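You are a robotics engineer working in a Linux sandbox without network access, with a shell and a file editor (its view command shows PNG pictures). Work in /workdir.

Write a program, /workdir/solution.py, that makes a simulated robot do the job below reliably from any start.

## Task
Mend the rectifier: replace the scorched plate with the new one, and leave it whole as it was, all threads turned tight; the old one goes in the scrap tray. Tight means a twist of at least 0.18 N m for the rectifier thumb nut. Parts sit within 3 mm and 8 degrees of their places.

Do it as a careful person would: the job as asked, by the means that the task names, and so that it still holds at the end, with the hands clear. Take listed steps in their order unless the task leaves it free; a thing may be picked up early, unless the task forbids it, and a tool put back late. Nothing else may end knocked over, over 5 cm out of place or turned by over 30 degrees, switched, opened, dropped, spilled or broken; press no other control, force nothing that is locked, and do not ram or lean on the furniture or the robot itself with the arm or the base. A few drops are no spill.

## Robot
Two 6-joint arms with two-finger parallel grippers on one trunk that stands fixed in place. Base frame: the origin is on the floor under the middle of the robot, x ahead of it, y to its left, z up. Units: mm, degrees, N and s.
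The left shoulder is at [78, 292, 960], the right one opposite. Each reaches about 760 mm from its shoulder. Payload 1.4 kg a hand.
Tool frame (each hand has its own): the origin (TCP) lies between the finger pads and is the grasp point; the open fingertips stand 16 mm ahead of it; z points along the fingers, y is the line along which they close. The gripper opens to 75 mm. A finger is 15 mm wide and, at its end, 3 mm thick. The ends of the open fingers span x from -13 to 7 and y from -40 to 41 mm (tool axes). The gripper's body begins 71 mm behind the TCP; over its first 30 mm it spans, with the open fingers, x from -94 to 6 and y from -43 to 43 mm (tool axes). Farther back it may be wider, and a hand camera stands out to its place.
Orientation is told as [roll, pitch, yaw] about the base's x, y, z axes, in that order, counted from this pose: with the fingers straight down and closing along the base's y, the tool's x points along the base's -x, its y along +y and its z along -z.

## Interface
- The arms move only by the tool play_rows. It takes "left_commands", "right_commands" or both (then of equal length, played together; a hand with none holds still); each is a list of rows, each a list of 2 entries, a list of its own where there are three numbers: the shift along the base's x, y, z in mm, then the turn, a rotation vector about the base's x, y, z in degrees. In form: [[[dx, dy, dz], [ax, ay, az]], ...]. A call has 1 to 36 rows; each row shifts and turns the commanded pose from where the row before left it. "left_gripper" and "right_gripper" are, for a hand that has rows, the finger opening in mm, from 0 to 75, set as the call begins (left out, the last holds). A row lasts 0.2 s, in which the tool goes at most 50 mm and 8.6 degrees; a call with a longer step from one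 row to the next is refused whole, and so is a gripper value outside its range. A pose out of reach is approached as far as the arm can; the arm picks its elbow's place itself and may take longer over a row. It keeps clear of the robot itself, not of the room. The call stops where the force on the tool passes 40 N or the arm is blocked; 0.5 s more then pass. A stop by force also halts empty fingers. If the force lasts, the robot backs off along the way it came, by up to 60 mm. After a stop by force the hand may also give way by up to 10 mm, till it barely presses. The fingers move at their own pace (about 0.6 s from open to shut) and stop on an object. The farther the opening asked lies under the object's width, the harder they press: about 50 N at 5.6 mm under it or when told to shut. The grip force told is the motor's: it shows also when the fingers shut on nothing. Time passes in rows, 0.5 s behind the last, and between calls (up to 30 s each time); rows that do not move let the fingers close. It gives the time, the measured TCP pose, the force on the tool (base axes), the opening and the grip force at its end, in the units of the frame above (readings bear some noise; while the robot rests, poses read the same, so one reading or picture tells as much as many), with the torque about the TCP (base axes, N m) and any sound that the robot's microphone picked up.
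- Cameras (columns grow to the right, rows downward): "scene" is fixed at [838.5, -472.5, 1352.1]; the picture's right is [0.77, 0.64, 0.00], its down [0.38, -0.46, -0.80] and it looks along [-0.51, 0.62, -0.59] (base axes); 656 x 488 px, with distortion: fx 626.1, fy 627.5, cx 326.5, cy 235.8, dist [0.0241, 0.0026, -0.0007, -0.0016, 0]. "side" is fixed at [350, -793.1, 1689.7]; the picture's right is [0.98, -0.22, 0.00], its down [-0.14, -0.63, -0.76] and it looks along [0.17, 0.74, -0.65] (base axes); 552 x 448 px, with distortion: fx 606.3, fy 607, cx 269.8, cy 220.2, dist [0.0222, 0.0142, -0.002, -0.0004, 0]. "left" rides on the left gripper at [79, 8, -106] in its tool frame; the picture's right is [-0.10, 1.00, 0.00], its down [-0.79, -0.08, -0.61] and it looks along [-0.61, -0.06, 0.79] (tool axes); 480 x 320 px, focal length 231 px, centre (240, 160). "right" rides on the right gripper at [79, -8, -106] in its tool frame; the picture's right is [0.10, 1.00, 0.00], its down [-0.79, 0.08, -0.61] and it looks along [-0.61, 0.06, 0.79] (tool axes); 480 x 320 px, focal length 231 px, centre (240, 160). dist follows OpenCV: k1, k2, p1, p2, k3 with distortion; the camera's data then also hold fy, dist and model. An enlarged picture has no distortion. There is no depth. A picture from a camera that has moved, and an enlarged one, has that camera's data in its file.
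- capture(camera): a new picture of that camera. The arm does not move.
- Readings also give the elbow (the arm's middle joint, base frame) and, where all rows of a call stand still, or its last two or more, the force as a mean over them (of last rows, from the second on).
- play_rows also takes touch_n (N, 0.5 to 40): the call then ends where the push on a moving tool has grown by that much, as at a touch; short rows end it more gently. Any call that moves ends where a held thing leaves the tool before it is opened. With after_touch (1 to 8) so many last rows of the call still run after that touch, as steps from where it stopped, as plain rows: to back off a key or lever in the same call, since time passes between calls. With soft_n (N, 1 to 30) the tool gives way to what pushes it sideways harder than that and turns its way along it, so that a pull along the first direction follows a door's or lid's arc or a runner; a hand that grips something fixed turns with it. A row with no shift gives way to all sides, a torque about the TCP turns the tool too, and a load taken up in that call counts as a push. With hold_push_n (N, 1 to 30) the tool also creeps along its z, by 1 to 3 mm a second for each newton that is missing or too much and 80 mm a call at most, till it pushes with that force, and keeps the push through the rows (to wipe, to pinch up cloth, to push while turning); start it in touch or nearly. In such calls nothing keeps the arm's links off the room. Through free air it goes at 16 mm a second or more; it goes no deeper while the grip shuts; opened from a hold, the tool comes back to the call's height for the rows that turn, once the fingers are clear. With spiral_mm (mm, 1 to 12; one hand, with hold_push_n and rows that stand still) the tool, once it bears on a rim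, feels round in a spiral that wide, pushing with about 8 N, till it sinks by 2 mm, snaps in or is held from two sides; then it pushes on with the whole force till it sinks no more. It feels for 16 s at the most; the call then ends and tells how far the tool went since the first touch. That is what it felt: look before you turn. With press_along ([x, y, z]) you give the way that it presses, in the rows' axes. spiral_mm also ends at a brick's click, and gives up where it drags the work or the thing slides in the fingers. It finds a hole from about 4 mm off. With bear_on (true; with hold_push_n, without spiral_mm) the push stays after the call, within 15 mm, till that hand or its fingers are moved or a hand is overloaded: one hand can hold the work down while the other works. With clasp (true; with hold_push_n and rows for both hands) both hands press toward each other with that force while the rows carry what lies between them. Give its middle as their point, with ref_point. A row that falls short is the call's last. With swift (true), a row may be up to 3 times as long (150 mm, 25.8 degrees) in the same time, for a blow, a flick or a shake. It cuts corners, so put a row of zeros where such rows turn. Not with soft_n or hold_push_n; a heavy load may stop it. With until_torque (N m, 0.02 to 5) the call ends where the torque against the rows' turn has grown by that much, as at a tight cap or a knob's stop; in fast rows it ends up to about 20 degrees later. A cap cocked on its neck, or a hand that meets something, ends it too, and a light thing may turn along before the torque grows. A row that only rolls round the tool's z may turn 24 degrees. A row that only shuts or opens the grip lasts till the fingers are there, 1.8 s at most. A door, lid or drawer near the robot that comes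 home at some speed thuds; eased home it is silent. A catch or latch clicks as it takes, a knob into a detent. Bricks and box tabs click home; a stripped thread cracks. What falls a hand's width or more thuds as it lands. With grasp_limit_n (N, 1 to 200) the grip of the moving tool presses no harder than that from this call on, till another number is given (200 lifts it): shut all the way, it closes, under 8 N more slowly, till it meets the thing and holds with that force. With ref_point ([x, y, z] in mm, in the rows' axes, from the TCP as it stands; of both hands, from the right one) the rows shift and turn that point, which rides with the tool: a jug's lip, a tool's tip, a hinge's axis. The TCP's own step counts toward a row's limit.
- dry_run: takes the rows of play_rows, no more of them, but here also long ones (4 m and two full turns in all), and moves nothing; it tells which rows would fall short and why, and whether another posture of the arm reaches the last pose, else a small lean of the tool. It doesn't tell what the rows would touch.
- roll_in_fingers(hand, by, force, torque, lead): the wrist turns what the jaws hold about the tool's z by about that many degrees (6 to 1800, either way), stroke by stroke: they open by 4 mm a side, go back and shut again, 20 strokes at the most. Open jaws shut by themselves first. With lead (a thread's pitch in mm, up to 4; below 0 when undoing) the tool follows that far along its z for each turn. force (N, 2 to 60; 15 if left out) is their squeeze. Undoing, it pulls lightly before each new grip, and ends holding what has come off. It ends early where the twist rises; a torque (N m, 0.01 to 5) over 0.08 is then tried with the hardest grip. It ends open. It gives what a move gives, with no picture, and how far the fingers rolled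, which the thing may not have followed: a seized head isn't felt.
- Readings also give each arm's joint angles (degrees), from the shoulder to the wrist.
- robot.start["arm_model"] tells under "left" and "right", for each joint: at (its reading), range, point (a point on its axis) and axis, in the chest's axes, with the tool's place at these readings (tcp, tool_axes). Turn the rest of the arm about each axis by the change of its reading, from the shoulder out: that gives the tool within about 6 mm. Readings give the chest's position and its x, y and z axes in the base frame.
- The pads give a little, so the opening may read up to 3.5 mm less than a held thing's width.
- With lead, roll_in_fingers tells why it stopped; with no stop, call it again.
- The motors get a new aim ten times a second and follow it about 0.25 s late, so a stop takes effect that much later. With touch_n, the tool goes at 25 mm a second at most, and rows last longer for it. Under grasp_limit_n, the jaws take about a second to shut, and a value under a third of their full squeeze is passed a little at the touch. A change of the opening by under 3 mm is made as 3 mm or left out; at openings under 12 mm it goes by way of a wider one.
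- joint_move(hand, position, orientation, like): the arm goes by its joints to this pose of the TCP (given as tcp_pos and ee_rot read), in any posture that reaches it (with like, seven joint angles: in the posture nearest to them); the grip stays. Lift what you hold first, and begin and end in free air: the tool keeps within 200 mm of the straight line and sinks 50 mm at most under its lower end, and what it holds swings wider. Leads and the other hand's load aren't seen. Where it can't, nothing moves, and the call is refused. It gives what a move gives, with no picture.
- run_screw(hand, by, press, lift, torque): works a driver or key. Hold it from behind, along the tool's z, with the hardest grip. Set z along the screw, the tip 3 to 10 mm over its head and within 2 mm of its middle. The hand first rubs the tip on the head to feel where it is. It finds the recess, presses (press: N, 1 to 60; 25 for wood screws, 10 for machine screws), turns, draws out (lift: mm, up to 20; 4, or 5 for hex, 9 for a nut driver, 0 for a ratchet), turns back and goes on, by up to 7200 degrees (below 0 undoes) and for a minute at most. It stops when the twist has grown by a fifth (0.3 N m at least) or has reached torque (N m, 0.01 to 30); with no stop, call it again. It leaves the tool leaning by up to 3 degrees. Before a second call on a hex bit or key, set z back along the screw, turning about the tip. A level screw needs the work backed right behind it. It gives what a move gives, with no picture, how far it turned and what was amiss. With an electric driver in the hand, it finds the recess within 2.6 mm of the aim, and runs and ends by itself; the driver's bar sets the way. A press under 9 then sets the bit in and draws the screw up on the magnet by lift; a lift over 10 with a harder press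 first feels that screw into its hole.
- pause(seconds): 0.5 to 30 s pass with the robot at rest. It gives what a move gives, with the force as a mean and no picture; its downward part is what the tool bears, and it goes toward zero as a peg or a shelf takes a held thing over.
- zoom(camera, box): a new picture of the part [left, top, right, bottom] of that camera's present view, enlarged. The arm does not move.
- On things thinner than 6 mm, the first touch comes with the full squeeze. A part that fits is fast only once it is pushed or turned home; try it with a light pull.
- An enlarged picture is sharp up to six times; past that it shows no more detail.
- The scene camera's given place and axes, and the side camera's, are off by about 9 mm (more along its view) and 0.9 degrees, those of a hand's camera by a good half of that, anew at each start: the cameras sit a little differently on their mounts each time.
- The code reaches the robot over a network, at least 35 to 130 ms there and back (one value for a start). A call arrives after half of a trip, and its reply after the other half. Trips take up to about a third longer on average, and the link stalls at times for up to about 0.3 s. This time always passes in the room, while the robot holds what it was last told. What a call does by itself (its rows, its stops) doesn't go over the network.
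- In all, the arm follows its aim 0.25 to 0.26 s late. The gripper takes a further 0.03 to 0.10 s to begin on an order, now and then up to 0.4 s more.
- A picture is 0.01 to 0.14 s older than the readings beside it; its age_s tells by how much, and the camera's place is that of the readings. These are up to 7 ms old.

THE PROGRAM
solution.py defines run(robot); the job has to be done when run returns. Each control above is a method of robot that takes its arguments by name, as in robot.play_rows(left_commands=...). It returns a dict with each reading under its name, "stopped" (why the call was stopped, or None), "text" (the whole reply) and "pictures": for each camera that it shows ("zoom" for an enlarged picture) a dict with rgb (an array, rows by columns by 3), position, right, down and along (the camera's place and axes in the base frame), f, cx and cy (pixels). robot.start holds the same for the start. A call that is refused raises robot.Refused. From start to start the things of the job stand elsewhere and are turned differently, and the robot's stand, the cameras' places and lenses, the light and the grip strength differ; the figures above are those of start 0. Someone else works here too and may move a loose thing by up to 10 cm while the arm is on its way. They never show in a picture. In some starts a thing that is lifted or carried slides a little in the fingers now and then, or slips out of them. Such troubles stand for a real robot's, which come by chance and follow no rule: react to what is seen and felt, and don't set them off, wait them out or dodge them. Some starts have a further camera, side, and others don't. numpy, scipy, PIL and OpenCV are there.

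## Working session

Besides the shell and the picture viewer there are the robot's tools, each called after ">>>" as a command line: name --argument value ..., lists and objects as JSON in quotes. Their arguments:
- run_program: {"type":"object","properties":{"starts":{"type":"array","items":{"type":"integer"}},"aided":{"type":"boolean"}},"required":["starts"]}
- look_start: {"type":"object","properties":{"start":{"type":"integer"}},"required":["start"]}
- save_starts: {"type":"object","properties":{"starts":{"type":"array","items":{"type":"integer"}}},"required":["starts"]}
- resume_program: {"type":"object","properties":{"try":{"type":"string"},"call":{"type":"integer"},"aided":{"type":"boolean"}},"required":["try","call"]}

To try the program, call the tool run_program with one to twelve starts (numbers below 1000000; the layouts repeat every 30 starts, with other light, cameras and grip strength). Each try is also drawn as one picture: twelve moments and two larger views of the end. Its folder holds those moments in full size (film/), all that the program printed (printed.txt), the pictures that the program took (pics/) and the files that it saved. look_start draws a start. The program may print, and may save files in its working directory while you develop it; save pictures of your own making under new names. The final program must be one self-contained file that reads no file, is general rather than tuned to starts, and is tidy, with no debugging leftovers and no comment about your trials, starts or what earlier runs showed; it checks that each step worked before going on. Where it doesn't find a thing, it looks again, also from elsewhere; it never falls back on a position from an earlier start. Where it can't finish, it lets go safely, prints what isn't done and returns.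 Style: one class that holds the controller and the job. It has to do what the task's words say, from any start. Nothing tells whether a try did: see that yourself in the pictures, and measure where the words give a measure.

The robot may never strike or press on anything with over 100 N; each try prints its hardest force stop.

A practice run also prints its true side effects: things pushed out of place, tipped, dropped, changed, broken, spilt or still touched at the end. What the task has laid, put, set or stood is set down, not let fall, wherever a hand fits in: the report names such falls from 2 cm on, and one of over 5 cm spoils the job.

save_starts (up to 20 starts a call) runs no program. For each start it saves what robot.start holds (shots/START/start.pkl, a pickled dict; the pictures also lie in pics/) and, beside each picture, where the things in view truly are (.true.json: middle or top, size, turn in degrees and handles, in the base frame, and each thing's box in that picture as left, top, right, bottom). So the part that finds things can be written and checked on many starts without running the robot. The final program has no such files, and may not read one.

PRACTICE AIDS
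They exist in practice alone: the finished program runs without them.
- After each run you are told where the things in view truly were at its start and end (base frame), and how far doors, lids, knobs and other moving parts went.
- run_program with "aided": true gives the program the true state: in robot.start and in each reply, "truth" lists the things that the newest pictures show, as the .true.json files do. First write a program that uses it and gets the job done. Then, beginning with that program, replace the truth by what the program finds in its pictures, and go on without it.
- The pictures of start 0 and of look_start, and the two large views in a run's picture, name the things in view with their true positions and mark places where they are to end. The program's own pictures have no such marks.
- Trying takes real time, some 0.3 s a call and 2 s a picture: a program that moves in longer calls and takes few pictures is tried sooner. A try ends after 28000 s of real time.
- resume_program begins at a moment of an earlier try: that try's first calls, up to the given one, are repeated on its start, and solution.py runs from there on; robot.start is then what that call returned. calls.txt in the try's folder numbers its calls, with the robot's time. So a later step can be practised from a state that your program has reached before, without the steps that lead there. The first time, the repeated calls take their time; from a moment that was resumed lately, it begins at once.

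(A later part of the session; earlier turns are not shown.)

```bash
cd /workdir && ls && cat mk.sh && wc -l src/*.py && cat src/a_geometry.py src/b_vision.py
```

```text
__pycache__
dev
mk.sh
mont.py
pics
runs
shots
solution.py
src
start0
summ.py
summ.txt
tmp
#!/bin/bash
# mk.sh [extra python line]
cd /workdir; cat src/[a-z]_*.py dev/h.py > solution.py; [ -n "$1" ] && echo -e "$1" >> solution.py; python -m py_compile solution.py && echo built
  178 src/a_geometry.py
  190 src/b_vision.py
  258 src/c_arm.py
  251 src/d_see.py
  449 src/e_job.py
 1326 total
"""Replace the scorched plate of a rectifier stack, with the left arm and its hand camera."""
from contextlib import suppress
from itertools import product
from types import SimpleNamespace

import cv2
import numpy as np
from scipy.ndimage import maximum_filter1d
from scipy.spatial.transform import Rotation

JOINTS = [0, 1, 3, 4, 5, 6]
FRICTION = np.array([0.35, 1.2, 0.8, 0.7, 0.8, 0.7])
RUN_UP = np.array([0.4, -0.7, 1.2, -0.7, 0.9, 0.8])
LEAN = 20.0
DOWN = np.diag([-1.0, 1.0, -1.0])
MOUNT, OFFSET, SAG, TOOL, STUD = slice(0, 6), slice(6, 12), slice(12, 18), slice(18, 21), slice(21, 24)
BLUE, RED = (-1, 0, 1), (1, -1, 0)
SIDES = np.array([[1., 0, 0], [0, 1, 0], [-1, 0, 0], [0, -1, 0]])
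BENCH = 740.0
STAND_FRONT, STAND_TOP = 170.0, 885.0
BLOCK, BLOCK_TOP = (50, 40), 24.0
REST_TOP, TRAY_FLOOR = 16.0, 4.0
STUD_TIP = 137.0
HOVER = 155.0
THREAD = 6.0
MARGINS = ((12, 50), (8, 40), (4, 30))
NUT_ROOM = (2.5, 2.5, 2.2)
PRESS = 12.0
TWIST = 0.37


def rot(v):
    return cv2.Rodrigues(np.array(v, float))[0]


def rotvec(R):
    return Rotation.from_matrix(R).as_rotvec()


def frame(R=None, p=(0, 0, 0)):
    T = np.eye(4)
    T[:3, 3] = p
    if R is not None:
        T[:3, :3] = R
    return T


def inv(T):
    return frame(T[:3, :3].T, -T[:3, :3].T @ T[:3, 3])


def apply(T, points):
    return np.asarray(points, float) @ T[:3, :3].T + T[:3, 3]


def nudge(x):
    return frame(rot(x[3:]), x[:3])


def twist(T):
    return np.r_[T[:3, 3], rotvec(T[:3, :3])]


def shift(x=0.0, y=0.0, z=0.0):
    return frame(p=(x, y, z))


def level(p, yaw):
    return frame(rot([0, 0, np.radians(yaw)]), p)


def turn(angle):
    return level((0, 0, 0), angle)


def pitch(angle):
    return frame(rot([0, np.radians(angle), 0]))


def roll(angle):
    return frame(rot([np.radians(angle), 0, 0]))


def spins(period, droop=0.0):
    """Turns in small steps through one period of a thing's symmetry."""
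    return [turn(angle) @ roll(droop) for angle in np.arange(0, period or 1, 7.5)]


def heading(T):
    return np.degrees(np.arctan2(T[1, 0] - T[0, 1], T[0, 0] + T[1, 1]))


def wrap(angle, period=360.0):
    return (angle + period / 2) % period - period / 2


def apart(A, B):
    return np.hypot(*(A - B)[:2, 3])


def alike(A, B):
    d = twist(inv(A) @ B)
    return np.linalg.norm(d[:3]) < 15 and np.linalg.norm(d[3:]) < np.radians(20)


def between(A, B, t):
    R = rot(t * rotvec(B[:3, :3] @ A[:3, :3].T)) @ A[:3, :3]
    return frame(R, A[:3, 3] + t * (B[:3, 3] - A[:3, 3]))


def eased(n):
    """n fractions that rise to 1, gently at both ends."""
    speed = np.minimum(np.minimum(np.arange(1, n + 1), np.arange(n, 0, -1)), 3.0)
    return np.cumsum(speed) / speed.sum()


def read_tool(reply):
    R = Rotation.from_euler('xyz', reply['left_ee_rot'], degrees=True).as_matrix()
    return frame(R @ DOWN, reply['left_tcp_pos'])


def told_pose(picture):
    axes = np.array([picture['right'], picture['down'], picture['along']]).T
    return frame(Rotation.from_matrix(axes).as_matrix(), picture['position'])


def leg(A, B, pace=30.0):
    """Poses from A to B, at most pace mm and 6 degrees apart."""
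    d = twist(inv(A) @ B)
    n = 2 + int(max(np.linalg.norm(d[:3]) / pace, np.degrees(np.linalg.norm(d[3:])) / 6))
    return [between(A, B, t) for t in eased(n)]


# The frame between the fingertips, level when the hand leans forward by LEAN, and points on the hand in it.
# A finger is a wedge; its y counts outward from its pad.
TIP = frame((rot([0, -np.radians(LEAN), 0]) @ DOWN).T, (5.7, 0, 15))
FINGER = apply(inv(TIP), [(x, y, 16 - 62 * t) for t in np.linspace(0, 1, 12) for y in (0, 3 + 24 * t)
                          for x in np.linspace(6, -7 - 87 * t, 2 + int(7 * t))])
BODY = apply(inv(TIP), [
    *product(range(-94, 7, 14), range(-42, 43, 14), [-62]), *product(range(-94, 7, 14), (-58, 58), [-101]),
    *[(x, y, z) for y in (-17, -4, 8, 20, 33)
      for x, z in ((18, -100), (32, -100), (47, -109), (62, -118), (79, -106), (96, -93), (110, -111))]])


def make_view(picture, pose):
    return SimpleNamespace(rgb=picture['rgb'].astype(np.float32), f=picture['f'], pose=pose,
                           centre=np.array([picture['cx'], picture['cy']]) - 0.5)


def project(view, points):
    return view.centre + view.f * points[..., :2] / np.maximum(points[..., 2:], 1.0)


def in_picture(view, uv, margin=2):
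    size = np.array(view.rgb.shape[1::-1])
    return np.all((uv > margin) & (uv < size - 1 - margin), axis=-1)


def sample(image, uv):
    return cv2.remap(image, uv.astype(np.float32), None, cv2.INTER_LINEAR, borderMode=cv2.BORDER_REPLICATE)


def hidden(points, eye, solids):
    out = np.zeros(len(points), bool)
    ray = eye - points
    for (x, y), half, low, high in solids:
        for z in np.linspace(low, high, 2 + int((high - low) / 1.5)):
            t = (z - points[:, 2]) / ray[:, 2]
            d = points[:, :2] + t[:, None] * ray[:, :2] - (x, y)
            inside = np.hypot(*d.T) < half if np.isscalar(half) else np.all(abs(d) < half, axis=1)
            out |= inside & (t > 2e-3)
    return out


def clear_of_stand(F):
    """Whether the hand, with its fingertips at F, keeps off the robot's own stand."""
    x, _, z = apply(F, BODY).T
    return np.all((x > STAND_FRONT) | (z > STAND_TOP))
def circle(radius, z, eye=None):
    """Edge points as rows of place, outward normal and weight; with an eye, only those facing it."""
    angles = np.linspace(0, 2 * np.pi, int(5 * radius) + 12, endpoint=False)
    n = np.c_[np.cos(angles), np.sin(angles), 0 * angles]
    rows = np.c_[radius * n + [0, 0, z], n, np.ones(len(n))]
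    return rows if eye is None else rows[n @ eye > radius + 0.15 * np.hypot(*eye[:2])]


def line(middle, normal, half, weight=1.0):
    along = np.cross([0, 0, 1], normal)
    return np.array([np.r_[middle + u * along, normal, weight] for u in np.linspace(-half, half, 45)[::1 + 2 * (half < 9)]])


def outline(thing, eye):
    """The edges that a thing shows to an eye, both in the thing's own frame."""
    if thing.shape == 'tray':
        return np.vstack([line(n * 53 + [0, 0, 4], n, 42) if eye @ n > 58 else line(n * 55 + [0, 0, 22], n, 44)
                          for n in SIDES])
    if thing.shape == 'plate':
        edges = [line(n * 25 + [0, 0, 3], n, 22, 0.1) if eye @ n > 25 else line(n * 25 + [0, 0, 5], n, 22) for n in SIDES]
        edges += [line(n * 20 + [0, 0, 5], -n, 17) for n in SIDES] if thing.tint else [circle(10.6, 8), circle(5.2, 8)]
        return np.vstack(edges)
    edges = [circle(thing.radius - thing.bevel, thing.height), circle(thing.hole, thing.height),
             circle(thing.radius, max(0.4, thing.height - 9.7), eye)]
    if thing.shape == 'lug':
        for n in SIDES[::2]:
            edges += [line(n * 4.7 + [0, -31, 7.7], n, 5), line(n * 3.4 + [0, -17.5, 5.4], n, 5)]
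    return np.vstack(edges)


def visible(thing, X, solids):
    eye = inv(X)[:3, 3]
    edges = outline(thing, eye)
    return edges[~hidden(edges[:, :3], eye, solids)]


def contrast(rgb, tint):
    image = rgb @ np.float32(tint) if tint else 100 * np.log(rgb + 12)
    return np.atleast_3d(cv2.GaussianBlur(image, (0, 0), 0.8))


def top_view(view, X, z, half, step):
    """The level plane at height z of the frame X, as if seen from straight above."""
    grid = step * np.arange(-int(half / step), int(half / step) + 1)
    x, y = np.meshgrid(grid, grid)
    uv = project(view, apply(inv(view.pose) @ X, np.stack([x, y, 0 * x + z], -1)))
    return sample(view.rgb, uv), in_picture(view, uv), np.stack([x, y], -1)


def search(view, thing, X, half, turns=(np.eye(4),), solids=(), avoid=()):
    """The best match of the thing's edges within half mm of the pose X: its score and its pose."""
    eye = apply(inv(X), view.pose[:3, 3])
    step = max(thing.span / 45, np.linalg.norm(eye) / view.f)
    rim = int(1.5 * thing.span / step) + 3
    rgb, seen, grid = top_view(view, X, thing.height, half + (rim + 1.5) * step, step)
    image = contrast(rgb, thing.tint)
    slope = np.gradient(image, axis=1) + 1j * np.gradient(image, axis=0)
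    power = 1 if thing.tint else 2
    field = (slope ** power).sum(2) / ((abs(slope) ** power).sum(2) + (3.0 if thing.tint else 1.5) ** power) * seen
    field = np.float32(np.dstack([field.real, field.imag]))
    grid = grid[rim:-rim, rim:-rim]
    free = np.ones(grid.shape[:2], bool)
    for point, radius in avoid:
        free &= np.linalg.norm(grid - apply(inv(X), point)[:2], axis=-1) > radius
    best = (-1.0, X)
    outlines = [visible(thing, inv(view.pose) @ X @ spin, solids) for spin in turns]
    for spin, edges in zip(turns, outlines):
        points, normals = apply(spin, edges[:, :3]), apply(spin, edges[:, 3:6]) @ [1, 1j, 0]
        flat = eye + (points - eye) * ((thing.height - eye[2]) / (points[:, 2:] - eye[2]))
        column, row = np.clip(np.round(flat[:, :2] / step).astype(int) + rim, 0, 2 * rim).T
        pattern = np.zeros((2 * rim + 1,) * 2, complex)
        np.add.at(pattern, (row, column), (-normals) ** power / max(map(len, outlines)))
        scores = free * cv2.matchTemplate(field, np.float32(np.dstack([pattern.real, pattern.imag])), cv2.TM_CCORR)
        if scores.max() > best[0]:
            best = (scores.max(), X @ shift(*grid.reshape(-1, 2)[scores.argmax()]) @ spin)
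    return best


def fit(view, thing, X, spread, solids=()):
    """Refine the pose X on the edges nearby: the share of edges met, the pose and its information matrix."""
    image = contrast(view.rgb, thing.tint)
    bias, noise = (0.3, 0.8) if thing.tint else (0.0, 1.5)
    X = X0 = inv(view.pose) @ X
    H = belief = np.diag(1 / np.array(spread, float) ** 2)
    for reach in (8, 6, 4, 3, 2.5, 2.5):
        edges = visible(thing, X, solids)
        points, normals, weight = edges[:, :3], edges[:, 3:6], edges[:, 6]
        uv = project(view, apply(X, points))
        tangent = project(view, apply(X, points + 0.1 * np.cross([0, 0, 1], normals))) - uv
        n = np.c_[-tangent[:, 1], tangent[:, 0]] / (np.linalg.norm(tangent, axis=1)[:, None] + 1e-9)
        steps = np.arange(-reach - 1.5, reach + 1.6, 0.5)
        profile = np.atleast_3d(sample(image, uv[:, None] + steps[:, None] * n[:, None]))
        slope = profile[:, :-4] - profile[:, 4:]
        slope = slope[..., 0] if thing.tint else np.linalg.norm(slope, axis=2)
        k, i = slope[:, 1:-1].argmax(1) + 1, np.arange(len(points))
        a, b, c = slope[i, k - 1], slope[i, k], slope[i, k + 1]
        good = (b > (11 if thing.tint else 4.5)) & (b >= a) & (b >= c) & in_picture(view, uv, 4)
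        found = uv + (steps[k + 2] + 0.25 * (a - c) / np.minimum(a - 2 * b + c, -1e-6) + bias)[:, None] * n
        for _ in range(4):
            C = apply(X, points)
            r = np.sum((found - project(view, C)) * n, axis=1)
            g = np.c_[n, -np.sum(n * C[:, :2], axis=1) / C[:, 2]] * (view.f / C[:, 2:]) @ X[:3, :3]
            J = np.hstack([g, np.cross(points, g)])
            w = weight * good / (1 + (4 * r / reach / noise) ** 2) ** 2 / noise ** 2
            H = J.T @ (w[:, None] * J) + belief
            X = X @ nudge(np.linalg.solve(H, J.T @ (w * r) - belief @ twist(inv(X0) @ X)))
    met = good & (abs(r) < max(1.2, 0.35 * view.f / X[2, 3]))
    return weight[met].sum() / weight.sum(), view.pose @ X, H


def locate(view, thing, X, half, spread, lifts=(0,), turns=None, solids=(), avoid=()):
    """Search round X, also along the line of sight, and refine the best match: its quality, pose and information."""
    turns = turns or spins(thing.period)
    ray = view.pose[:3, 3] - X[:3, 3]
    matches = [search(view, thing, shift(*ray * lift / ray[2]) @ X, half, turns, solids, avoid) for lift in lifts]
    position, height, tilt, yaw = (*spread, 0.1)[:4]
    spread = (position, position, height, tilt, tilt, yaw if thing.period else 1e-3)
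    share, X, H = fit(view, thing, max(matches, key=lambda match: match[0])[1], spread, solids)
    return (share + search(view, thing, X, 0, solids=solids)[0]) / 2, X, H


def bare_bench(view, X):
    """Points on a grid round X, and whether they show smooth bench top."""
    rgb, seen, grid = top_view(view, X, 0, 280, 2.0)
    image = contrast(rgb, None)
    smooth = cv2.erode(np.uint8((np.hypot(*np.gradient(image, axis=(0, 1))).max(2) < 4) & seen), np.ones((5, 5)))
    count, labels = cv2.connectedComponents(smooth)
    areas = np.bincount(labels[(smooth > 0) & (np.linalg.norm(grid, axis=-1) < 170)], minlength=count)
    colours = np.array([np.median(image[labels == k], axis=0) for k in range(count)])
    alike = (abs(colours - colours[areas.argmax()]).max(1) < 20) & (areas > 200)
    return grid, alike[labels]


def finger_apex(view, guess, px):
    grey = cv2.GaussianBlur(view.rgb.mean(2), (0, 0), 0.7)
    u, v = np.meshgrid(np.arange(-14, 14, 0.07), np.arange(-14, 10, 0.07))
    uv = guess + px * np.stack([u, v], -1)
    patch = sample(grey, uv)
    dark = patch < (np.percentile(patch, 1) + np.median(patch[:len(patch) // 3])) / 2
    _, labels, stats, _ = cv2.connectedComponentsWithStats(dark.astype(np.uint8))
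    if len(stats) < 2:
        return guess
    finger = uv[labels == 1 + stats[1:, cv2.CC_STAT_AREA].argmax()]
    top = finger[:, 1].min()
    return np.array([finger[finger[:, 1] < top + 1.5 * px, 0].mean(), top])


def make_thing(name, shape, radius, foot=0.0, height=8.0, hole=5.2, grip=2.0, tint=None, bevel=0.4):
    """A thing's sizes and state; foot is the height of its seat above the bench, grip that of the fingertips on it."""
    width, span = (49, 30) if shape == 'lug' else (2 * radius, radius)
    middle = shift(y=radius - width / 2)
    return SimpleNamespace(name=name, shape=shape, radius=radius, foot=foot, height=height, hole=hole, tint=tint,
                           bevel=bevel, width=width, span=span, middle=middle, half=np.array([radius, width / 2]),
                           opening=min(width + 22, 75), shut=width - 7, grip=middle @ shift(-4, 0, grip),
                           period={'ring': 0, 'lug': 360}.get(shape, 90), approach=30 * (shape == 'ring'),
                           droop=7 * (shape == 'lug'), place=None, last=None, berth=[], moved=False)


def make_stack():
    plates = [make_thing('plate', 'plate', 25, foot, grip=1.8, tint=BLUE) for foot in (40, 56, 72, 88)]
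    spacers = [make_thing('spacer', 'ring', 8, foot, hole=5.8, grip=2.8) for foot in (48, 64, 80)]
    return sorted(plates + spacers, key=lambda part: part.foot) + [
        make_thing('red lug', 'lug', 11, 96), make_thing('insulator', 'ring', 12, 104, bevel=0.1),
        make_thing('pressure ring', 'ring', 14, 112), make_thing('thumb nut', 'ring', 12.7, 120, 14, 3.65, 5.0)]


def covering(stack, thing):
    """What may hide the edges of a part on the stud: the stud, the parts above it and a plate's own hub."""
    solids = [((0, 0), 4.3, 8, STUD_TIP - thing.foot)] + [((0, 0), 11.5, 4, 7.5)] * (thing.shape == 'plate')
    for part in stack:
        low = part.foot - thing.foot
        if low > 0:
            solids.append(((0, 0), 11.5 if part.shape == 'plate' else part.radius + 0.5, low, low + part.height))
        if low > 0 and part.shape == 'plate':
            solids.append(((0, 0), (26, 26), low + 2.5, low + 5.5))
        if low > 0 and part.shape == 'lug':
            solids += [((0, -20), (4, 12), low + 2, low + 6), ((0, -32), (6, 7), low, low + 8)]
    return solids


def colour_share(view, X, points, tint, least):
    """The share of these points of the frame X that show the tint."""
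    rgb = sample(view.rgb, project(view, apply(inv(view.pose) @ X, [points])))[0]
    return np.mean(rgb @ tint > least * (rgb.mean(1) + 10))


def red_sleeve(view, X):
    return colour_share(view, X, [[0, y, 6] for y in (-27, -31, -35)], RED, 0.35)
```

```bash
cd /workdir && cat src/c_arm.py src/d_see.py
```

```text
class Mender:
    def __init__(self, robot):
        self.robot = robot
        start = robot.start
        model = start['arm_model']['left']
        chest = np.array(start['chest position'])
        self.home = np.array(model['at'])[JOINTS]
        self.limits = np.array(model['range'])[JOINTS] + [2.0, -2.0]
        self.limits[2, 0] = 25.0
        self.pivots = np.array(model['point'])[JOINTS] + chest
        self.axes = np.array(model['axis'])[JOINTS]
        self.axes /= np.linalg.norm(self.axes, axis=1)[:, None]
        self.home_tool = frame(Rotation.from_matrix(np.array(model['tool_axes']).T).as_matrix(), model['tcp'] + chest)
        self.mount = inv(read_tool(start)) @ told_pose(start['pictures']['left'])
        self.focal = start['pictures']['left']['f']

        # Estimated together: camera mount, joint offsets, joint sag, tool shift and the foot of the stud.
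        self.x = np.zeros(24)
        self.x[SAG] = [0, 0.4, 0.1, 1.9, 2.4, 0]
        self.x[STUD] = [480, 120, BENCH]
        self.cov = np.diag(np.repeat([5, 12, 0.012, 0.5, 3, 0.5, 1.5, 50], [2, 1, 3, 3, 3, 6, 3, 3]) ** 2)
        self.fix = np.eye(4)
        self.yaw, self.calibrated = 0.0, False
        self.take(start)
        self.command = self.aim = self.home

        self.stack = make_stack()
        self.lug, self.nut = self.stack[-4], self.stack[-1]
        self.new = make_thing('new plate', 'plate', 25, grip=1.8, tint=BLUE)
        self.tray = make_thing('scrap tray', 'tray', 55, height=22, tint=RED)
        self.things = self.stack + [self.new, self.tray]
        self.whole, self.spots, self.tried = list(self.stack), [], []
        self.old = self.rest = self.part = self.askew = self.load = self.held = None
        self.tight, self.troubles = False, 0

    # ---- kinematics

    def forward(self, q):
        T, axes, pivots = np.eye(4), [], []
        for axis, pivot, angle in zip(self.axes, self.pivots, np.radians(q - self.home)):
            axes.append(T[:3, :3] @ axis)
            pivots.append(apply(T, pivot))
            R = rot(axis * angle)
            T = T @ frame(R, pivot - R @ pivot)
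        T = T @ self.home_tool
        return T, np.radians(np.hstack([np.cross(axes, T[:3, 3] - pivots), axes]).T)

    def tool(self, q, x):
        T, J = self.forward(q)
        levers = np.degrees(J[2] + np.cross(J[3:].T, T[:3, :3] @ [-44, 0, -110])[:, 2]) / 400
        return self.forward(q + x[OFFSET] - x[SAG] * levers)[0] @ shift(*x[TOOL])

    def camera(self, q, x):
        return self.tool(q, x) @ self.mount @ nudge(x[MOUNT])

    def tip(self):
        return self.fix @ self.tool(self.q, self.x) @ TIP

    def eye(self):
        return self.fix @ self.camera(self.q, self.x)

    def stud(self, z=0.0, yaw=None):
        return level(self.x[STUD] + [0, 0, z], self.yaw if yaw is None else yaw)

    def on_bench(self, X, yaw):
        return level(np.r_[X[:2, 3], self.x[STUD][2]], yaw)

    def above_bench(self, X):
        return X[2, 3] - self.x[STUD][2]

    def bearing(self, X):
        x, y, _ = X[:3, 3] - self.pivots[0]
        return np.degrees(np.arctan2(y, x))

    def distance(self, X):
        return np.hypot(*(X[:2, 3] - self.pivots[0, :2]))

    def solve(self, F, q=None, lever=200.0):
        """Joint readings that put the fingertips at F, and by how much they miss it."""
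        goal = inv(self.fix) @ F @ inv(TIP)
        q = self.aim if q is None else q
        weight = np.repeat([1, lever], 3)
        for _ in range(30):
            T = self.tool(q, self.x)
            error = weight * np.r_[goal[:3, 3] - T[:3, 3], rotvec(goal[:3, :3] @ T[:3, :3].T)]
            J = weight[:, None] * self.forward(q)[1]
            step = np.linalg.solve(J.T @ J + 1e-3 * np.eye(6), J.T @ error)
            J = J * (np.clip(q + 1e-3 * np.sign(step), *self.limits.T) != q)
            step = np.linalg.solve(J.T @ J + 1e-3 * np.eye(6), J.T @ error)
            q, before = np.clip(q + step / max(1, abs(step).max() / 15), *self.limits.T), q
            if abs(q - before).max() < 0.02:
                break
        return q, np.linalg.norm(error)

    def reachable(self, F, elbow=0.0):
        """Whether the fingertips can get to F, with the elbow bent by that much at least."""
        if abs(wrap(heading(F) - self.bearing(F))) > 100 or not clear_of_stand(F):
            return False
        q, error = self.solve(F)
        return error < 1 and q[2] > elbow

    def first_in_reach(self, poses):
        return next(filter(self.reachable, poses), None)

    def obstacles(self, spare):
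        """Boxes round all that is known to stand on the bench, as pose, half sizes and height."""
        stud, tray = self.stud(), self.tray.place
        boxes = [(stud, BLOCK, BLOCK_TOP), (stud, (8, 8), STUD_TIP), (stud @ self.lug.middle, self.lug.half, 40),
                 (stud @ shift(y=190), (400, 100), 95)]
        if tray is not None:
            boxes += [(tray @ turn(angle) @ shift(54), (2, 55), 22) for angle in (0, 90, 180, 270)]
        if self.rest is not None:
            boxes.append((self.rest, (30, 30), REST_TOP - 3))
        for part in self.things[:-1]:
            X = self.stud(part.foot) if self.on_stud(part) else part.place
            if X is not None and part is not spare and part is not self.load:
                boxes.append((X @ part.middle, part.half, part.height))
        return boxes

    def lack(self, F, beside=12.0, above=11.0, gaps=(0, 40, 75), spare=None):
        """How much higher than at F the hand and its load have to be to keep these margins from all obstacles."""
        points = [BODY - [0, 0, 5]] + [(FINGER + [0, gap / 2, 0]) * [1, side, 1] for gap in gaps for side in (-1, 1)]
        if self.load:
            corners = [(x, y, 0) for x, y in product(*np.linspace(-self.load.half, self.load.half, 5).T)]
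            points.append(apply(self.held @ self.load.middle, corners))
        points = apply(F, np.vstack(points))
        lack = self.x[STUD][2] - points[:len(BODY), 2].min()
        for X, half, height in self.obstacles(spare):
            local = apply(inv(X), points)
            inside = np.all(abs(local[:, :2]) < np.add(half, beside), axis=1)
            lack = np.max(height + above - local[inside, 2], initial=lack)
        return lack

    # ---- motion

    def take(self, reply):
        """Keep a reply; the pose reading refines the joint readings, which come rounded."""
        self.reply = reply
        self.gap = reply['left_finger_gap']
        q = np.array(reply['left_joint angles'])[JOINTS]
        (T, J), read = self.forward(q), read_tool(reply)
        weight = 1 / np.array([.15, .15, .15, .001, .001, .001])
        error = weight * np.r_[read[:3, 3] - T[:3, 3], rotvec(read[:3, :3] @ T[:3, :3].T)]
        J = weight[:, None] * J
        self.q = q + np.linalg.solve(J.T @ J + np.eye(6) / 0.04 ** 2, J.T @ error)

    def play(self, commands, **options):
        """Send joint commands as rows. A stop that was not asked for is raised."""
        rows, ends = [], []
        for q in commands:
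            before = ends[-1] if ends else self.command
            A, B = self.forward(before)[0], self.forward(q)[0]
            angle = np.degrees(np.linalg.norm(rotvec(B[:3, :3] @ A[:3, :3].T)))
            n = 1 + int(max(np.linalg.norm(B[:3, 3] - A[:3, 3]) / 45, angle / (25 if options.get('swift') else 8.4)))
            for k in range(1, n + 1):
                ends.append(before + (q - before) * k / n)
                B = self.forward(ends[-1])[0]
                rows.append([list(B[:3, 3] - A[:3, 3]), list(np.degrees(rotvec(B[:3, :3] @ A[:3, :3].T)))])
                A = B
        for k in range(0, len(rows), 36):
            self.take(self.robot.play_rows(left_commands=rows[k:k + 36], **options))
            self.command = ends[k:k + 36][-1]
            stopped = self.reply['stopped']
            if stopped or abs(self.q - self.command).max() > 8:
                self.command = self.aim = self.q
                if stopped and 'until_torque' in options:
                    return
                raise RuntimeError(stopped or 'the arm fell short')

    def follow(self, frames, wait=0, **options):
        """Pass through the poses, each joint leading by its friction; wait rows let the fingers move first."""
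        path = [self.aim]
        for F in frames:
            q, error = self.solve(F, path[-1])
            if error > 3:
                q, error = self.solve(F, q, lever=25.0)
            if error > 12:
                raise RuntimeError('a pose is out of reach')
            path.append(q)
        path[0] = self.q
        leads = FRICTION * np.clip(np.diff(path, axis=0) / 0.06, -1, 1)
        commands = [self.command] * wait + list(path[1:] + leads)
        self.aim = path[-1]
        self.play(commands + [commands[-1], self.aim], **options)

    def glide(self, F, pace=30.0, **options):
        self.follow(leg(self.tip(), F, pace), **options)

    def travel(self, F, **options):
        """Straight up, across above whatever is in the way, and straight down to F."""
        A = self.tip()
        cruise = self.x[STUD][2] + 55
        ends = [shift(z=max(0, cruise - X[2, 3])) @ X for X in (A, F)]
        track = [between(*ends, t) for t in np.linspace(0, 1, 41)]
        length = apart(A, F) + 1e-6
        z = np.array([X[2, 3] + max(0, self.lack(X) + min(6, length / 5)) for X in track])
        z = maximum_filter1d(z, 1 + 2 * min(int(1200 / length), 40), mode='nearest')
        z = np.maximum(z, np.minimum(np.maximum.accumulate(z), np.maximum.accumulate(z[::-1])[::-1]))
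        track = [shift(z=height - X[2, 3]) @ X for X, height in zip(track, z)]
        steps = [twist(inv(X) @ Y) for X, Y in zip(track, track[1:])]
        rows = np.cumsum([1e-6] + [max(np.linalg.norm(d[:3]) / 25, np.linalg.norm(d[3:]) / 0.1) for d in steps])
        places = np.interp(eased(2 + int(rows[-1])) * rows[-1], rows, np.arange(41))
        frames = [between(track[min(int(u), 39)], track[min(int(u), 39) + 1], u - min(int(u), 39)) for u in places]
        rise = leg(A, track[0], 20) if track[0][2, 3] > A[2, 3] + 3 else []
        sink = leg(track[-1], F, 15) if track[-1][2, 3] > F[2, 3] else []
        self.follow(rise + frames + sink, **options)
        if abs(self.q - self.aim).max() > 2.5:
            self.restate_aim()

    def restate_aim(self):
        """Give the aim as an absolute pose, since rows that fall short or drift leave the command off it."""
        T, like = self.forward(self.aim)[0], np.insert(self.aim, 2, 0.0)
        angles = Rotation.from_matrix(T[:3, :3] @ DOWN).as_euler('xyz', degrees=True)
        with suppress(self.robot.Refused):
            self.take(self.robot.joint_move(hand='left', position=list(T[:3, 3]), orientation=list(angles), like=list(like)))
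            self.command = self.aim
            if self.reply['stopped']:
                self.command = self.aim = self.q
                raise RuntimeError(self.reply['stopped'])

    def near(self, F, room):
        error = twist(inv(F) @ self.tip())
        return np.all(abs(error[:3]) < room) and np.linalg.norm(error[3:]) < 0.07

    def settle(self, F, room):
        """Come to rest near F, running every joint up to its aim from one side and learning how far the command is off."""
        lead, learnt = FRICTION * np.sign(RUN_UP), 0.0
        self.aim = aim = self.solve(F)[0]
        for k in range(12):
            ramp = [aim - lead + RUN_UP * t for t in (0.65, 0.3, 0, 0)]
            self.play([aim + RUN_UP + lead] * 3 + ramp + [aim])
            step = np.clip(learnt + (self.q - aim) * max(0.75 / (1 + k / 2), 0.3), -2.0, 2.0) - learnt
            self.command, learnt = self.command + step, learnt + step
            if self.near(F, room):
                return
        self.command = self.command - learnt
        raise RuntimeError('the hand does not come to rest at its place')

    def reach(self, F, room, pace=8.0):
        if not self.near(F, room):
            self.glide(F, pace)
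        if not self.near(F, room):
            self.settle(F, room)

    def fingers(self, gap, **options):
        self.play([self.command], left_gripper=gap, **options)

    def clear_right_arm(self):
        start = self.robot.start
        pivot = np.add(start['arm_model']['right']['point'][0], start['chest position'])
        arm = np.array(self.reply['right_tcp_pos']) - pivot
        angles = eased(18) * (-50 - np.degrees(np.arctan2(arm[1], arm[0])))
        places = [apply(turn(angle), arm) for angle in np.r_[0, angles]]
        rows = [[list(d), [0, 0, a]] for d, a in zip(np.diff(places, axis=0), np.diff(angles, prepend=0))]
        self.take(self.robot.play_rows(right_commands=rows))
        if self.reply['stopped']:
            raise RuntimeError(self.reply['stopped'])


    # ---- seeing

    def picture(self, X, half):
        """An enlarged picture that shows about half mm all round the origin of X."""
        p = apply(inv(self.eye()), X[:3, 3])
        h = int(np.clip(half * self.focal / max(p[2], 1), 26, 160)) // 2 * 2
        size = np.array([1.5 * h, h])
        middle = np.clip([240, 160] + self.focal * p[:2] / max(p[2], 1), size, [480, 320] - size).round()
        reply = self.robot.zoom(camera='left', box=[int(u) for u in np.r_[middle - size, middle + size]])
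        return make_view(reply['pictures']['zoom'], self.eye())

    def learn(self, residual, noise):
        """Kalman update from a function of the state that should be zero."""
        x = self.x
        for _ in range(2):
            r = residual(x)
            J = np.array([(residual(x + 1e-4 * e) - r) / 1e-4 for e in np.eye(len(x))]).T
            gain = self.cov @ J.T @ np.linalg.inv(J @ self.cov @ J.T + noise)
            x = self.x - gain @ (r + J @ (self.x - x))
        self.x = x
        self.cov = self.cov - gain @ J @ self.cov

    def calibrate_fingers(self):
        """Find both fingertips in the picture, at two openings, and learn where the camera sits."""
        middles = []
        for gap in (60, 30):
            self.fingers(gap)
            view = self.picture(self.tip(), gap / 3 + 16)
            half = self.gap / 2 + 1.63
            tips = apply(inv(view.pose) @ self.tip(), [[0, -half, 0], [0, half, 0]])
            rays = [np.r_[(finger_apex(view, project(view, p), view.f / p[2]) - view.centre) / view.f, 1] for p in tips]
            depths = np.linalg.lstsq(np.c_[-rays[0], rays[1]], tips[1] - tips[0], rcond=None)[0]
            middles.append((depths[0] * rays[0] + depths[1] * rays[1]) / 2)
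        if np.linalg.norm(middles[0] - middles[1]) > 2.5:
            return False
        seen = 0.75 * middles[0] + 0.25 * middles[1]
        self.learn(lambda x: apply(self.mount @ nudge(x[MOUNT]), seen) - TIP[:3, 3], 0.05 ** 2 * np.eye(3))
        return True

    def on_stud(self, part):
        return any(other is part for other in self.stack)

    def top_plate(self):
        return [part for part in self.stack if part.shape == 'plate'][-1]

    def locate_top_plate(self, view, guess, half):
        """The uppermost plate's pose and information matrix, or None. It is scorched if its frame is not blue."""
        plate, lifts = self.top_plate(), np.linspace(-0.4, 0.4, 5) * half
        known, rim = plate.tint, np.vstack([line(n * 22.5 + [0, 0, 5], n, 20)[:, :3] for n in SIDES])
        for plate.tint in (BLUE, None) if known and not plate.moved and half < 20 else (known,):
            quality, X, H = locate(view, plate, guess, half, (20, 20, 0.1), lifts, solids=covering(self.stack, plate))
            if quality > 0.58 if plate.tint else quality > 0.66 and colour_share(view, X, rim, BLUE, 0.4) < 0.2:
                return X, H
        plate.tint = known
        return None

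    def sight_stack(self, half=4.0):
        """Measure the stud by the uppermost plate on it, and return the picture."""
        plate = self.top_plate()
        self.fix = np.eye(4)
        for reach in (half, 16):
            view = self.picture(self.stud(plate.foot + 14), 36 + reach)
            found = self.locate_top_plate(view, self.stud(plate.foot), reach)
            if found:
                break
        else:
            raise RuntimeError('the stack is not where it was')
        X, H = found
        seen, yaw = inv(view.pose) @ X, heading(X)

        def residual(x):
            return twist(inv(seen) @ inv(self.camera(self.q, x)) @ level(x[STUD] + [0, 0, plate.foot], yaw))

        local = np.diag([0.9, 0.9, 0.9, 0.005, 0.005, 1.0]) ** 2
        noise = np.linalg.inv(H) + local
        self.cov[STUD, STUD] += np.diag([1, 1, 0]) * (self.calibrated * max(1, apart(X, self.stud()) / 3)) ** 2
        self.learn(residual, noise)
        error = local @ np.linalg.solve(noise, residual(self.x))
        self.fix = shift(*apply(turn(yaw), error[:3]))
        view.pose = self.eye()
        if not plate.moved:
            self.yaw += wrap(heading(view.pose @ seen) - self.yaw, 90)
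        return view

    def stack_guesses(self):
        plate = self.top_plate()
        middle = self.stud(plate.foot, 0)
        for camera in ('scene', 'side'):
            if camera in self.robot.start['pictures']:
                picture = self.robot.capture(camera=camera)['pictures'][camera]
                view, avoid = make_view(picture, told_pose(picture)), []
                for _ in range(2):
                    X = search(view, plate, middle, 260, spins(90), covering(self.stack, plate), avoid)[1]
                    avoid.append((X[:3, 3], 50))
                    yield X
        for x, y in product((0, -110), (0, -110, 110)):
            yield shift(x, y) @ middle

    def find_stack(self):
        """Try likely places with the hand camera till the top plate shows; the red lug tells the stack's front."""
        plate = self.top_plate()
        for guess in self.stack_guesses():
            guess = level(guess[:3, 3], self.bearing(guess))
            vantage = self.first_in_reach(guess @ shift(-back, 0, 200 - plate.foot) for back in (70, 100, 130))
            if vantage is None:
                continue
            self.travel(vantage)
            found = self.locate_top_plate(self.picture(guess, 90), guess, 80)
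            if found and abs(found[0] - guess)[2, 3] < 45:
                self.x[STUD] = found[0][:3, 3] - [0, 0, plate.foot]
                self.cov[STUD, STUD] += 50 ** 2 * np.eye(3)
                self.yaw += wrap(heading(found[0]) - self.yaw, 90)
                view = self.sight_stack(12)
                if self.on_stud(self.lug):
                    self.yaw += max((0, 90, 180, -90), key=lambda angle: self.lug_match(view, self.yaw + angle))
                return
        raise RuntimeError('the rectifier was not found')

    def lug_match(self, view, yaw):
        X, solids = self.stud(self.lug.foot, yaw), covering(self.stack, self.lug)
        shown = len(visible(self.lug, inv(view.pose) @ X, solids))
        return search(view, self.lug, X, 1, solids=solids)[0] * shown + 20 * red_sleeve(view, X)

    def over_stack(self, offset, z, yaw=None, **options):
        """Bring a point of the hand above the stud and measure the stack, which may have been moved."""
        self.travel(self.stud(z, yaw) @ offset, **options)
        try:
            return self.sight_stack()
        except RuntimeError:
            self.find_stack()
            self.travel(self.stud(z, yaw) @ offset)
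            return self.sight_stack(12)

    def see_on_stud(self, view, part):
        """The level pose of a part anywhere between its seat and the stud's tip, or None. A free lug droops."""
        solids, matches = covering(self.stack, part), []
        turns = spins(part.period, part.droop * all(other.foot <= part.foot for other in self.stack))
        for z in np.arange(part.foot, STUD_TIP, 3.0):
            quality, X, _ = locate(view, part, self.stud(z), 1, (0.7, 3, 0.03), turns=turns, solids=solids)
            if quality > 0.55 and apart(X, self.stud()) < 3 and self.above_bench(X) > part.foot - 3:
                matches.append((quality, z, X))
        if not matches:
            return None
        X = max(matches)[2]
        return self.stud(self.above_bench(X), self.yaw + wrap(heading(X) - self.yaw, part.period or 1e-9))

    def see_top_part(self, view):
        """The pose of the uppermost part, from this picture or else from a new one."""
        X = self.see_on_stud(view, self.stack[-1])
        X = self.see_on_stud(self.sight_stack(), self.stack[-1]) if X is None else X
        if X is None:
            raise RuntimeError(f'the {self.stack[-1].name} does not show on the stud')
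        return X

    def see_load(self):
        """Measure how the load sits between the fingers."""
        load, guess = self.load, self.tip() @ self.held
        for half in (7, 10):
            view = self.picture(guess @ load.middle @ shift(z=5), load.span + 7 + half)
            quality, X, _ = locate(view, load, guess, half, (8, 2.5, 0.04, 0.02), (-3, 0, 3), spins(0))
            slide = twist(inv(self.tip()) @ X @ load.grip)
            if quality > 0.55 and np.linalg.norm(slide[:3]) < 7 and np.linalg.norm(slide[3:]) < 0.12:
                self.held = inv(self.tip()) @ X
                return
        raise RuntimeError(f'the {load.name} has shifted in the fingers')

    def lookalikes(self, thing):
        """Circles round the known things that this one could be mistaken for, and round the back of the bench."""
        known = [(other.place[:3, 3], other.radius) for other in self.things if other.place is not None
                 and other is not thing and other is not self.tray and thing.tint in (None, other.tint)]
        if self.rest is not None and not thing.tint:
            known.append((self.rest[:3, 3], 30))
        return known + [(self.x[STUD], 25), (apply(self.stud(), (0, 1095, 0)), 1000)]

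    def floor(self, thing, X):
        """The height of what a thing at X lies on: the block, the plate rest, the tray or else the bench."""
        floors = [(self.stud(), BLOCK, BLOCK_TOP), (self.rest, 30, REST_TOP), (self.tray.place, 52, TRAY_FLOOR)]
        if thing is self.new and not thing.moved and self.above_bench(X) > REST_TOP / 2:
            return REST_TOP
        return max((height for Y, half, height in floors if Y is not None and thing is not self.tray
                    and np.all(abs(inv(Y) @ X)[:2, 3] < half)), default=0.0)

    def see_on_bench(self, thing, guess, half, lifts, least, avoid=()):
        """Look for a thing within half mm of a guess; if it is there, its place is renewed."""
        view = self.picture(guess @ shift(z=5), min(half + thing.span + 6, 120))
        quality, X, _ = locate(view, thing, guess, half, (20, 4, 0.02), lifts, avoid=[*self.lookalikes(thing), *avoid])
        ray, floor = view.pose[:3, 3] - X[:3, 3], self.floor(thing, X)
        error = self.above_bench(X) - floor
        if quality < least - 0.12 * (thing is self.tray) or abs(error) > 4 + np.linalg.norm(ray) / 25:
            return False
        if thing is self.lug and red_sleeve(view, X) < 0.5:
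            return False
        yaw = self.yaw if thing.last is None else heading(thing.last)
        yaw += wrap(heading(X) - yaw, thing.period or 1e-9)
        thing.place = thing.last = level(X[:3, 3] - 0.6 * error * ray / ray[2], yaw)
        if thing is self.new and floor == REST_TOP:
            self.rest = self.on_bench(thing.place, yaw)
        return True

    def see_near(self, thing, half=20, least=0.5):
        """Look for a thing at its place, and then again farther round it."""
        guess, lifts = thing.place, (-6, 0, 6)
        return self.see_on_bench(thing, guess, half, lifts, least) or self.see_on_bench(thing, guess, 60, lifts, 0.6)

    def look_closely(self, thing, least):
        """Go as near to a thing's place as the surroundings allow and look for it."""
        X = level(thing.place[:3, 3], self.bearing(thing.place))
        vantages = (X @ shift(-back, 0, 45) for back in (25, 60, 100, 140, -20))
        vantage = self.first_in_reach(shift(z=max(0, self.lack(F))) @ F for F in vantages)
        if vantage is None:
            return False
        self.travel(vantage)
        return self.see_near(thing, 30, least)

    def find(self, thing):
        """Search the bench from several sides, beginning where the thing was last seen."""
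        last, mistaken = self.stud() if thing.last is None else thing.last, []
        ahead = self.stud(HOVER + 5, self.bearing(self.stud()))
        vantages = [ahead @ shift(x, y) @ pitch(tilt) for x, y, tilt in
                    ((-140, 0, 0), (0, 0, 0), (-130, -130, 0), (0, -130, 0), (-200, 0, 20), (-60, 70, 0))]
        vantages = sorted(filter(self.reachable, vantages), key=lambda F: apart(F @ shift(110), last))
        for least, vantage in product((0.6, 0.5), vantages):
            self.travel(vantage)
            below = self.on_bench(self.eye(), heading(vantage))
            guesses = [below @ shift(x, y) for x, y in product((140, 300), (0, -160, 160))]
            for guess in sorted(guesses, key=lambda X: apart(X, last)):
                if self.see_on_bench(thing, guess, 100, (-8, 0, 8, 16, 24), least, mistaken):
                    if self.look_closely(thing, least):
                        return
                    mistaken.append((thing.place[:3, 3], 15))
                    thing.place = None
                    self.travel(vantage)
        thing.place = None
        raise RuntimeError(f'the {thing.name} was not found')

    def map_bench(self):
        """List the bare spots in front of the rectifier with the room round each, the handiest first."""
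        vantages = list(filter(self.reachable, [self.stud(HOVER) @ shift(x, -100) for x in range(-240, 1, 30)]))
        if not vantages:
            raise RuntimeError('the bench is out of reach')
        bare = False
        for vantage in vantages[::3]:
            self.travel(vantage, left_gripper=75)
            grid, shown = bare_bench(self.picture(vantage @ shift(120, 0, -HOVER), 300), self.stud())
            bare = bare | shown
        rooms = 2 * cv2.distanceTransform(np.uint8(bare), cv2.DIST_L2, 5)
        spots = [(self.stud() @ shift(x, y), room) for (x, y), room in
                 zip(grid[::4, ::4].reshape(-1, 2), rooms[::4, ::4].ravel()) if y < -40 and room > 20]
        self.spots = sorted(spots, key=lambda spot:
                            apart(spot[0], self.stud()) + max(450, self.distance(spot[0])) + 2 * max(0, 40 - spot[1]))
```

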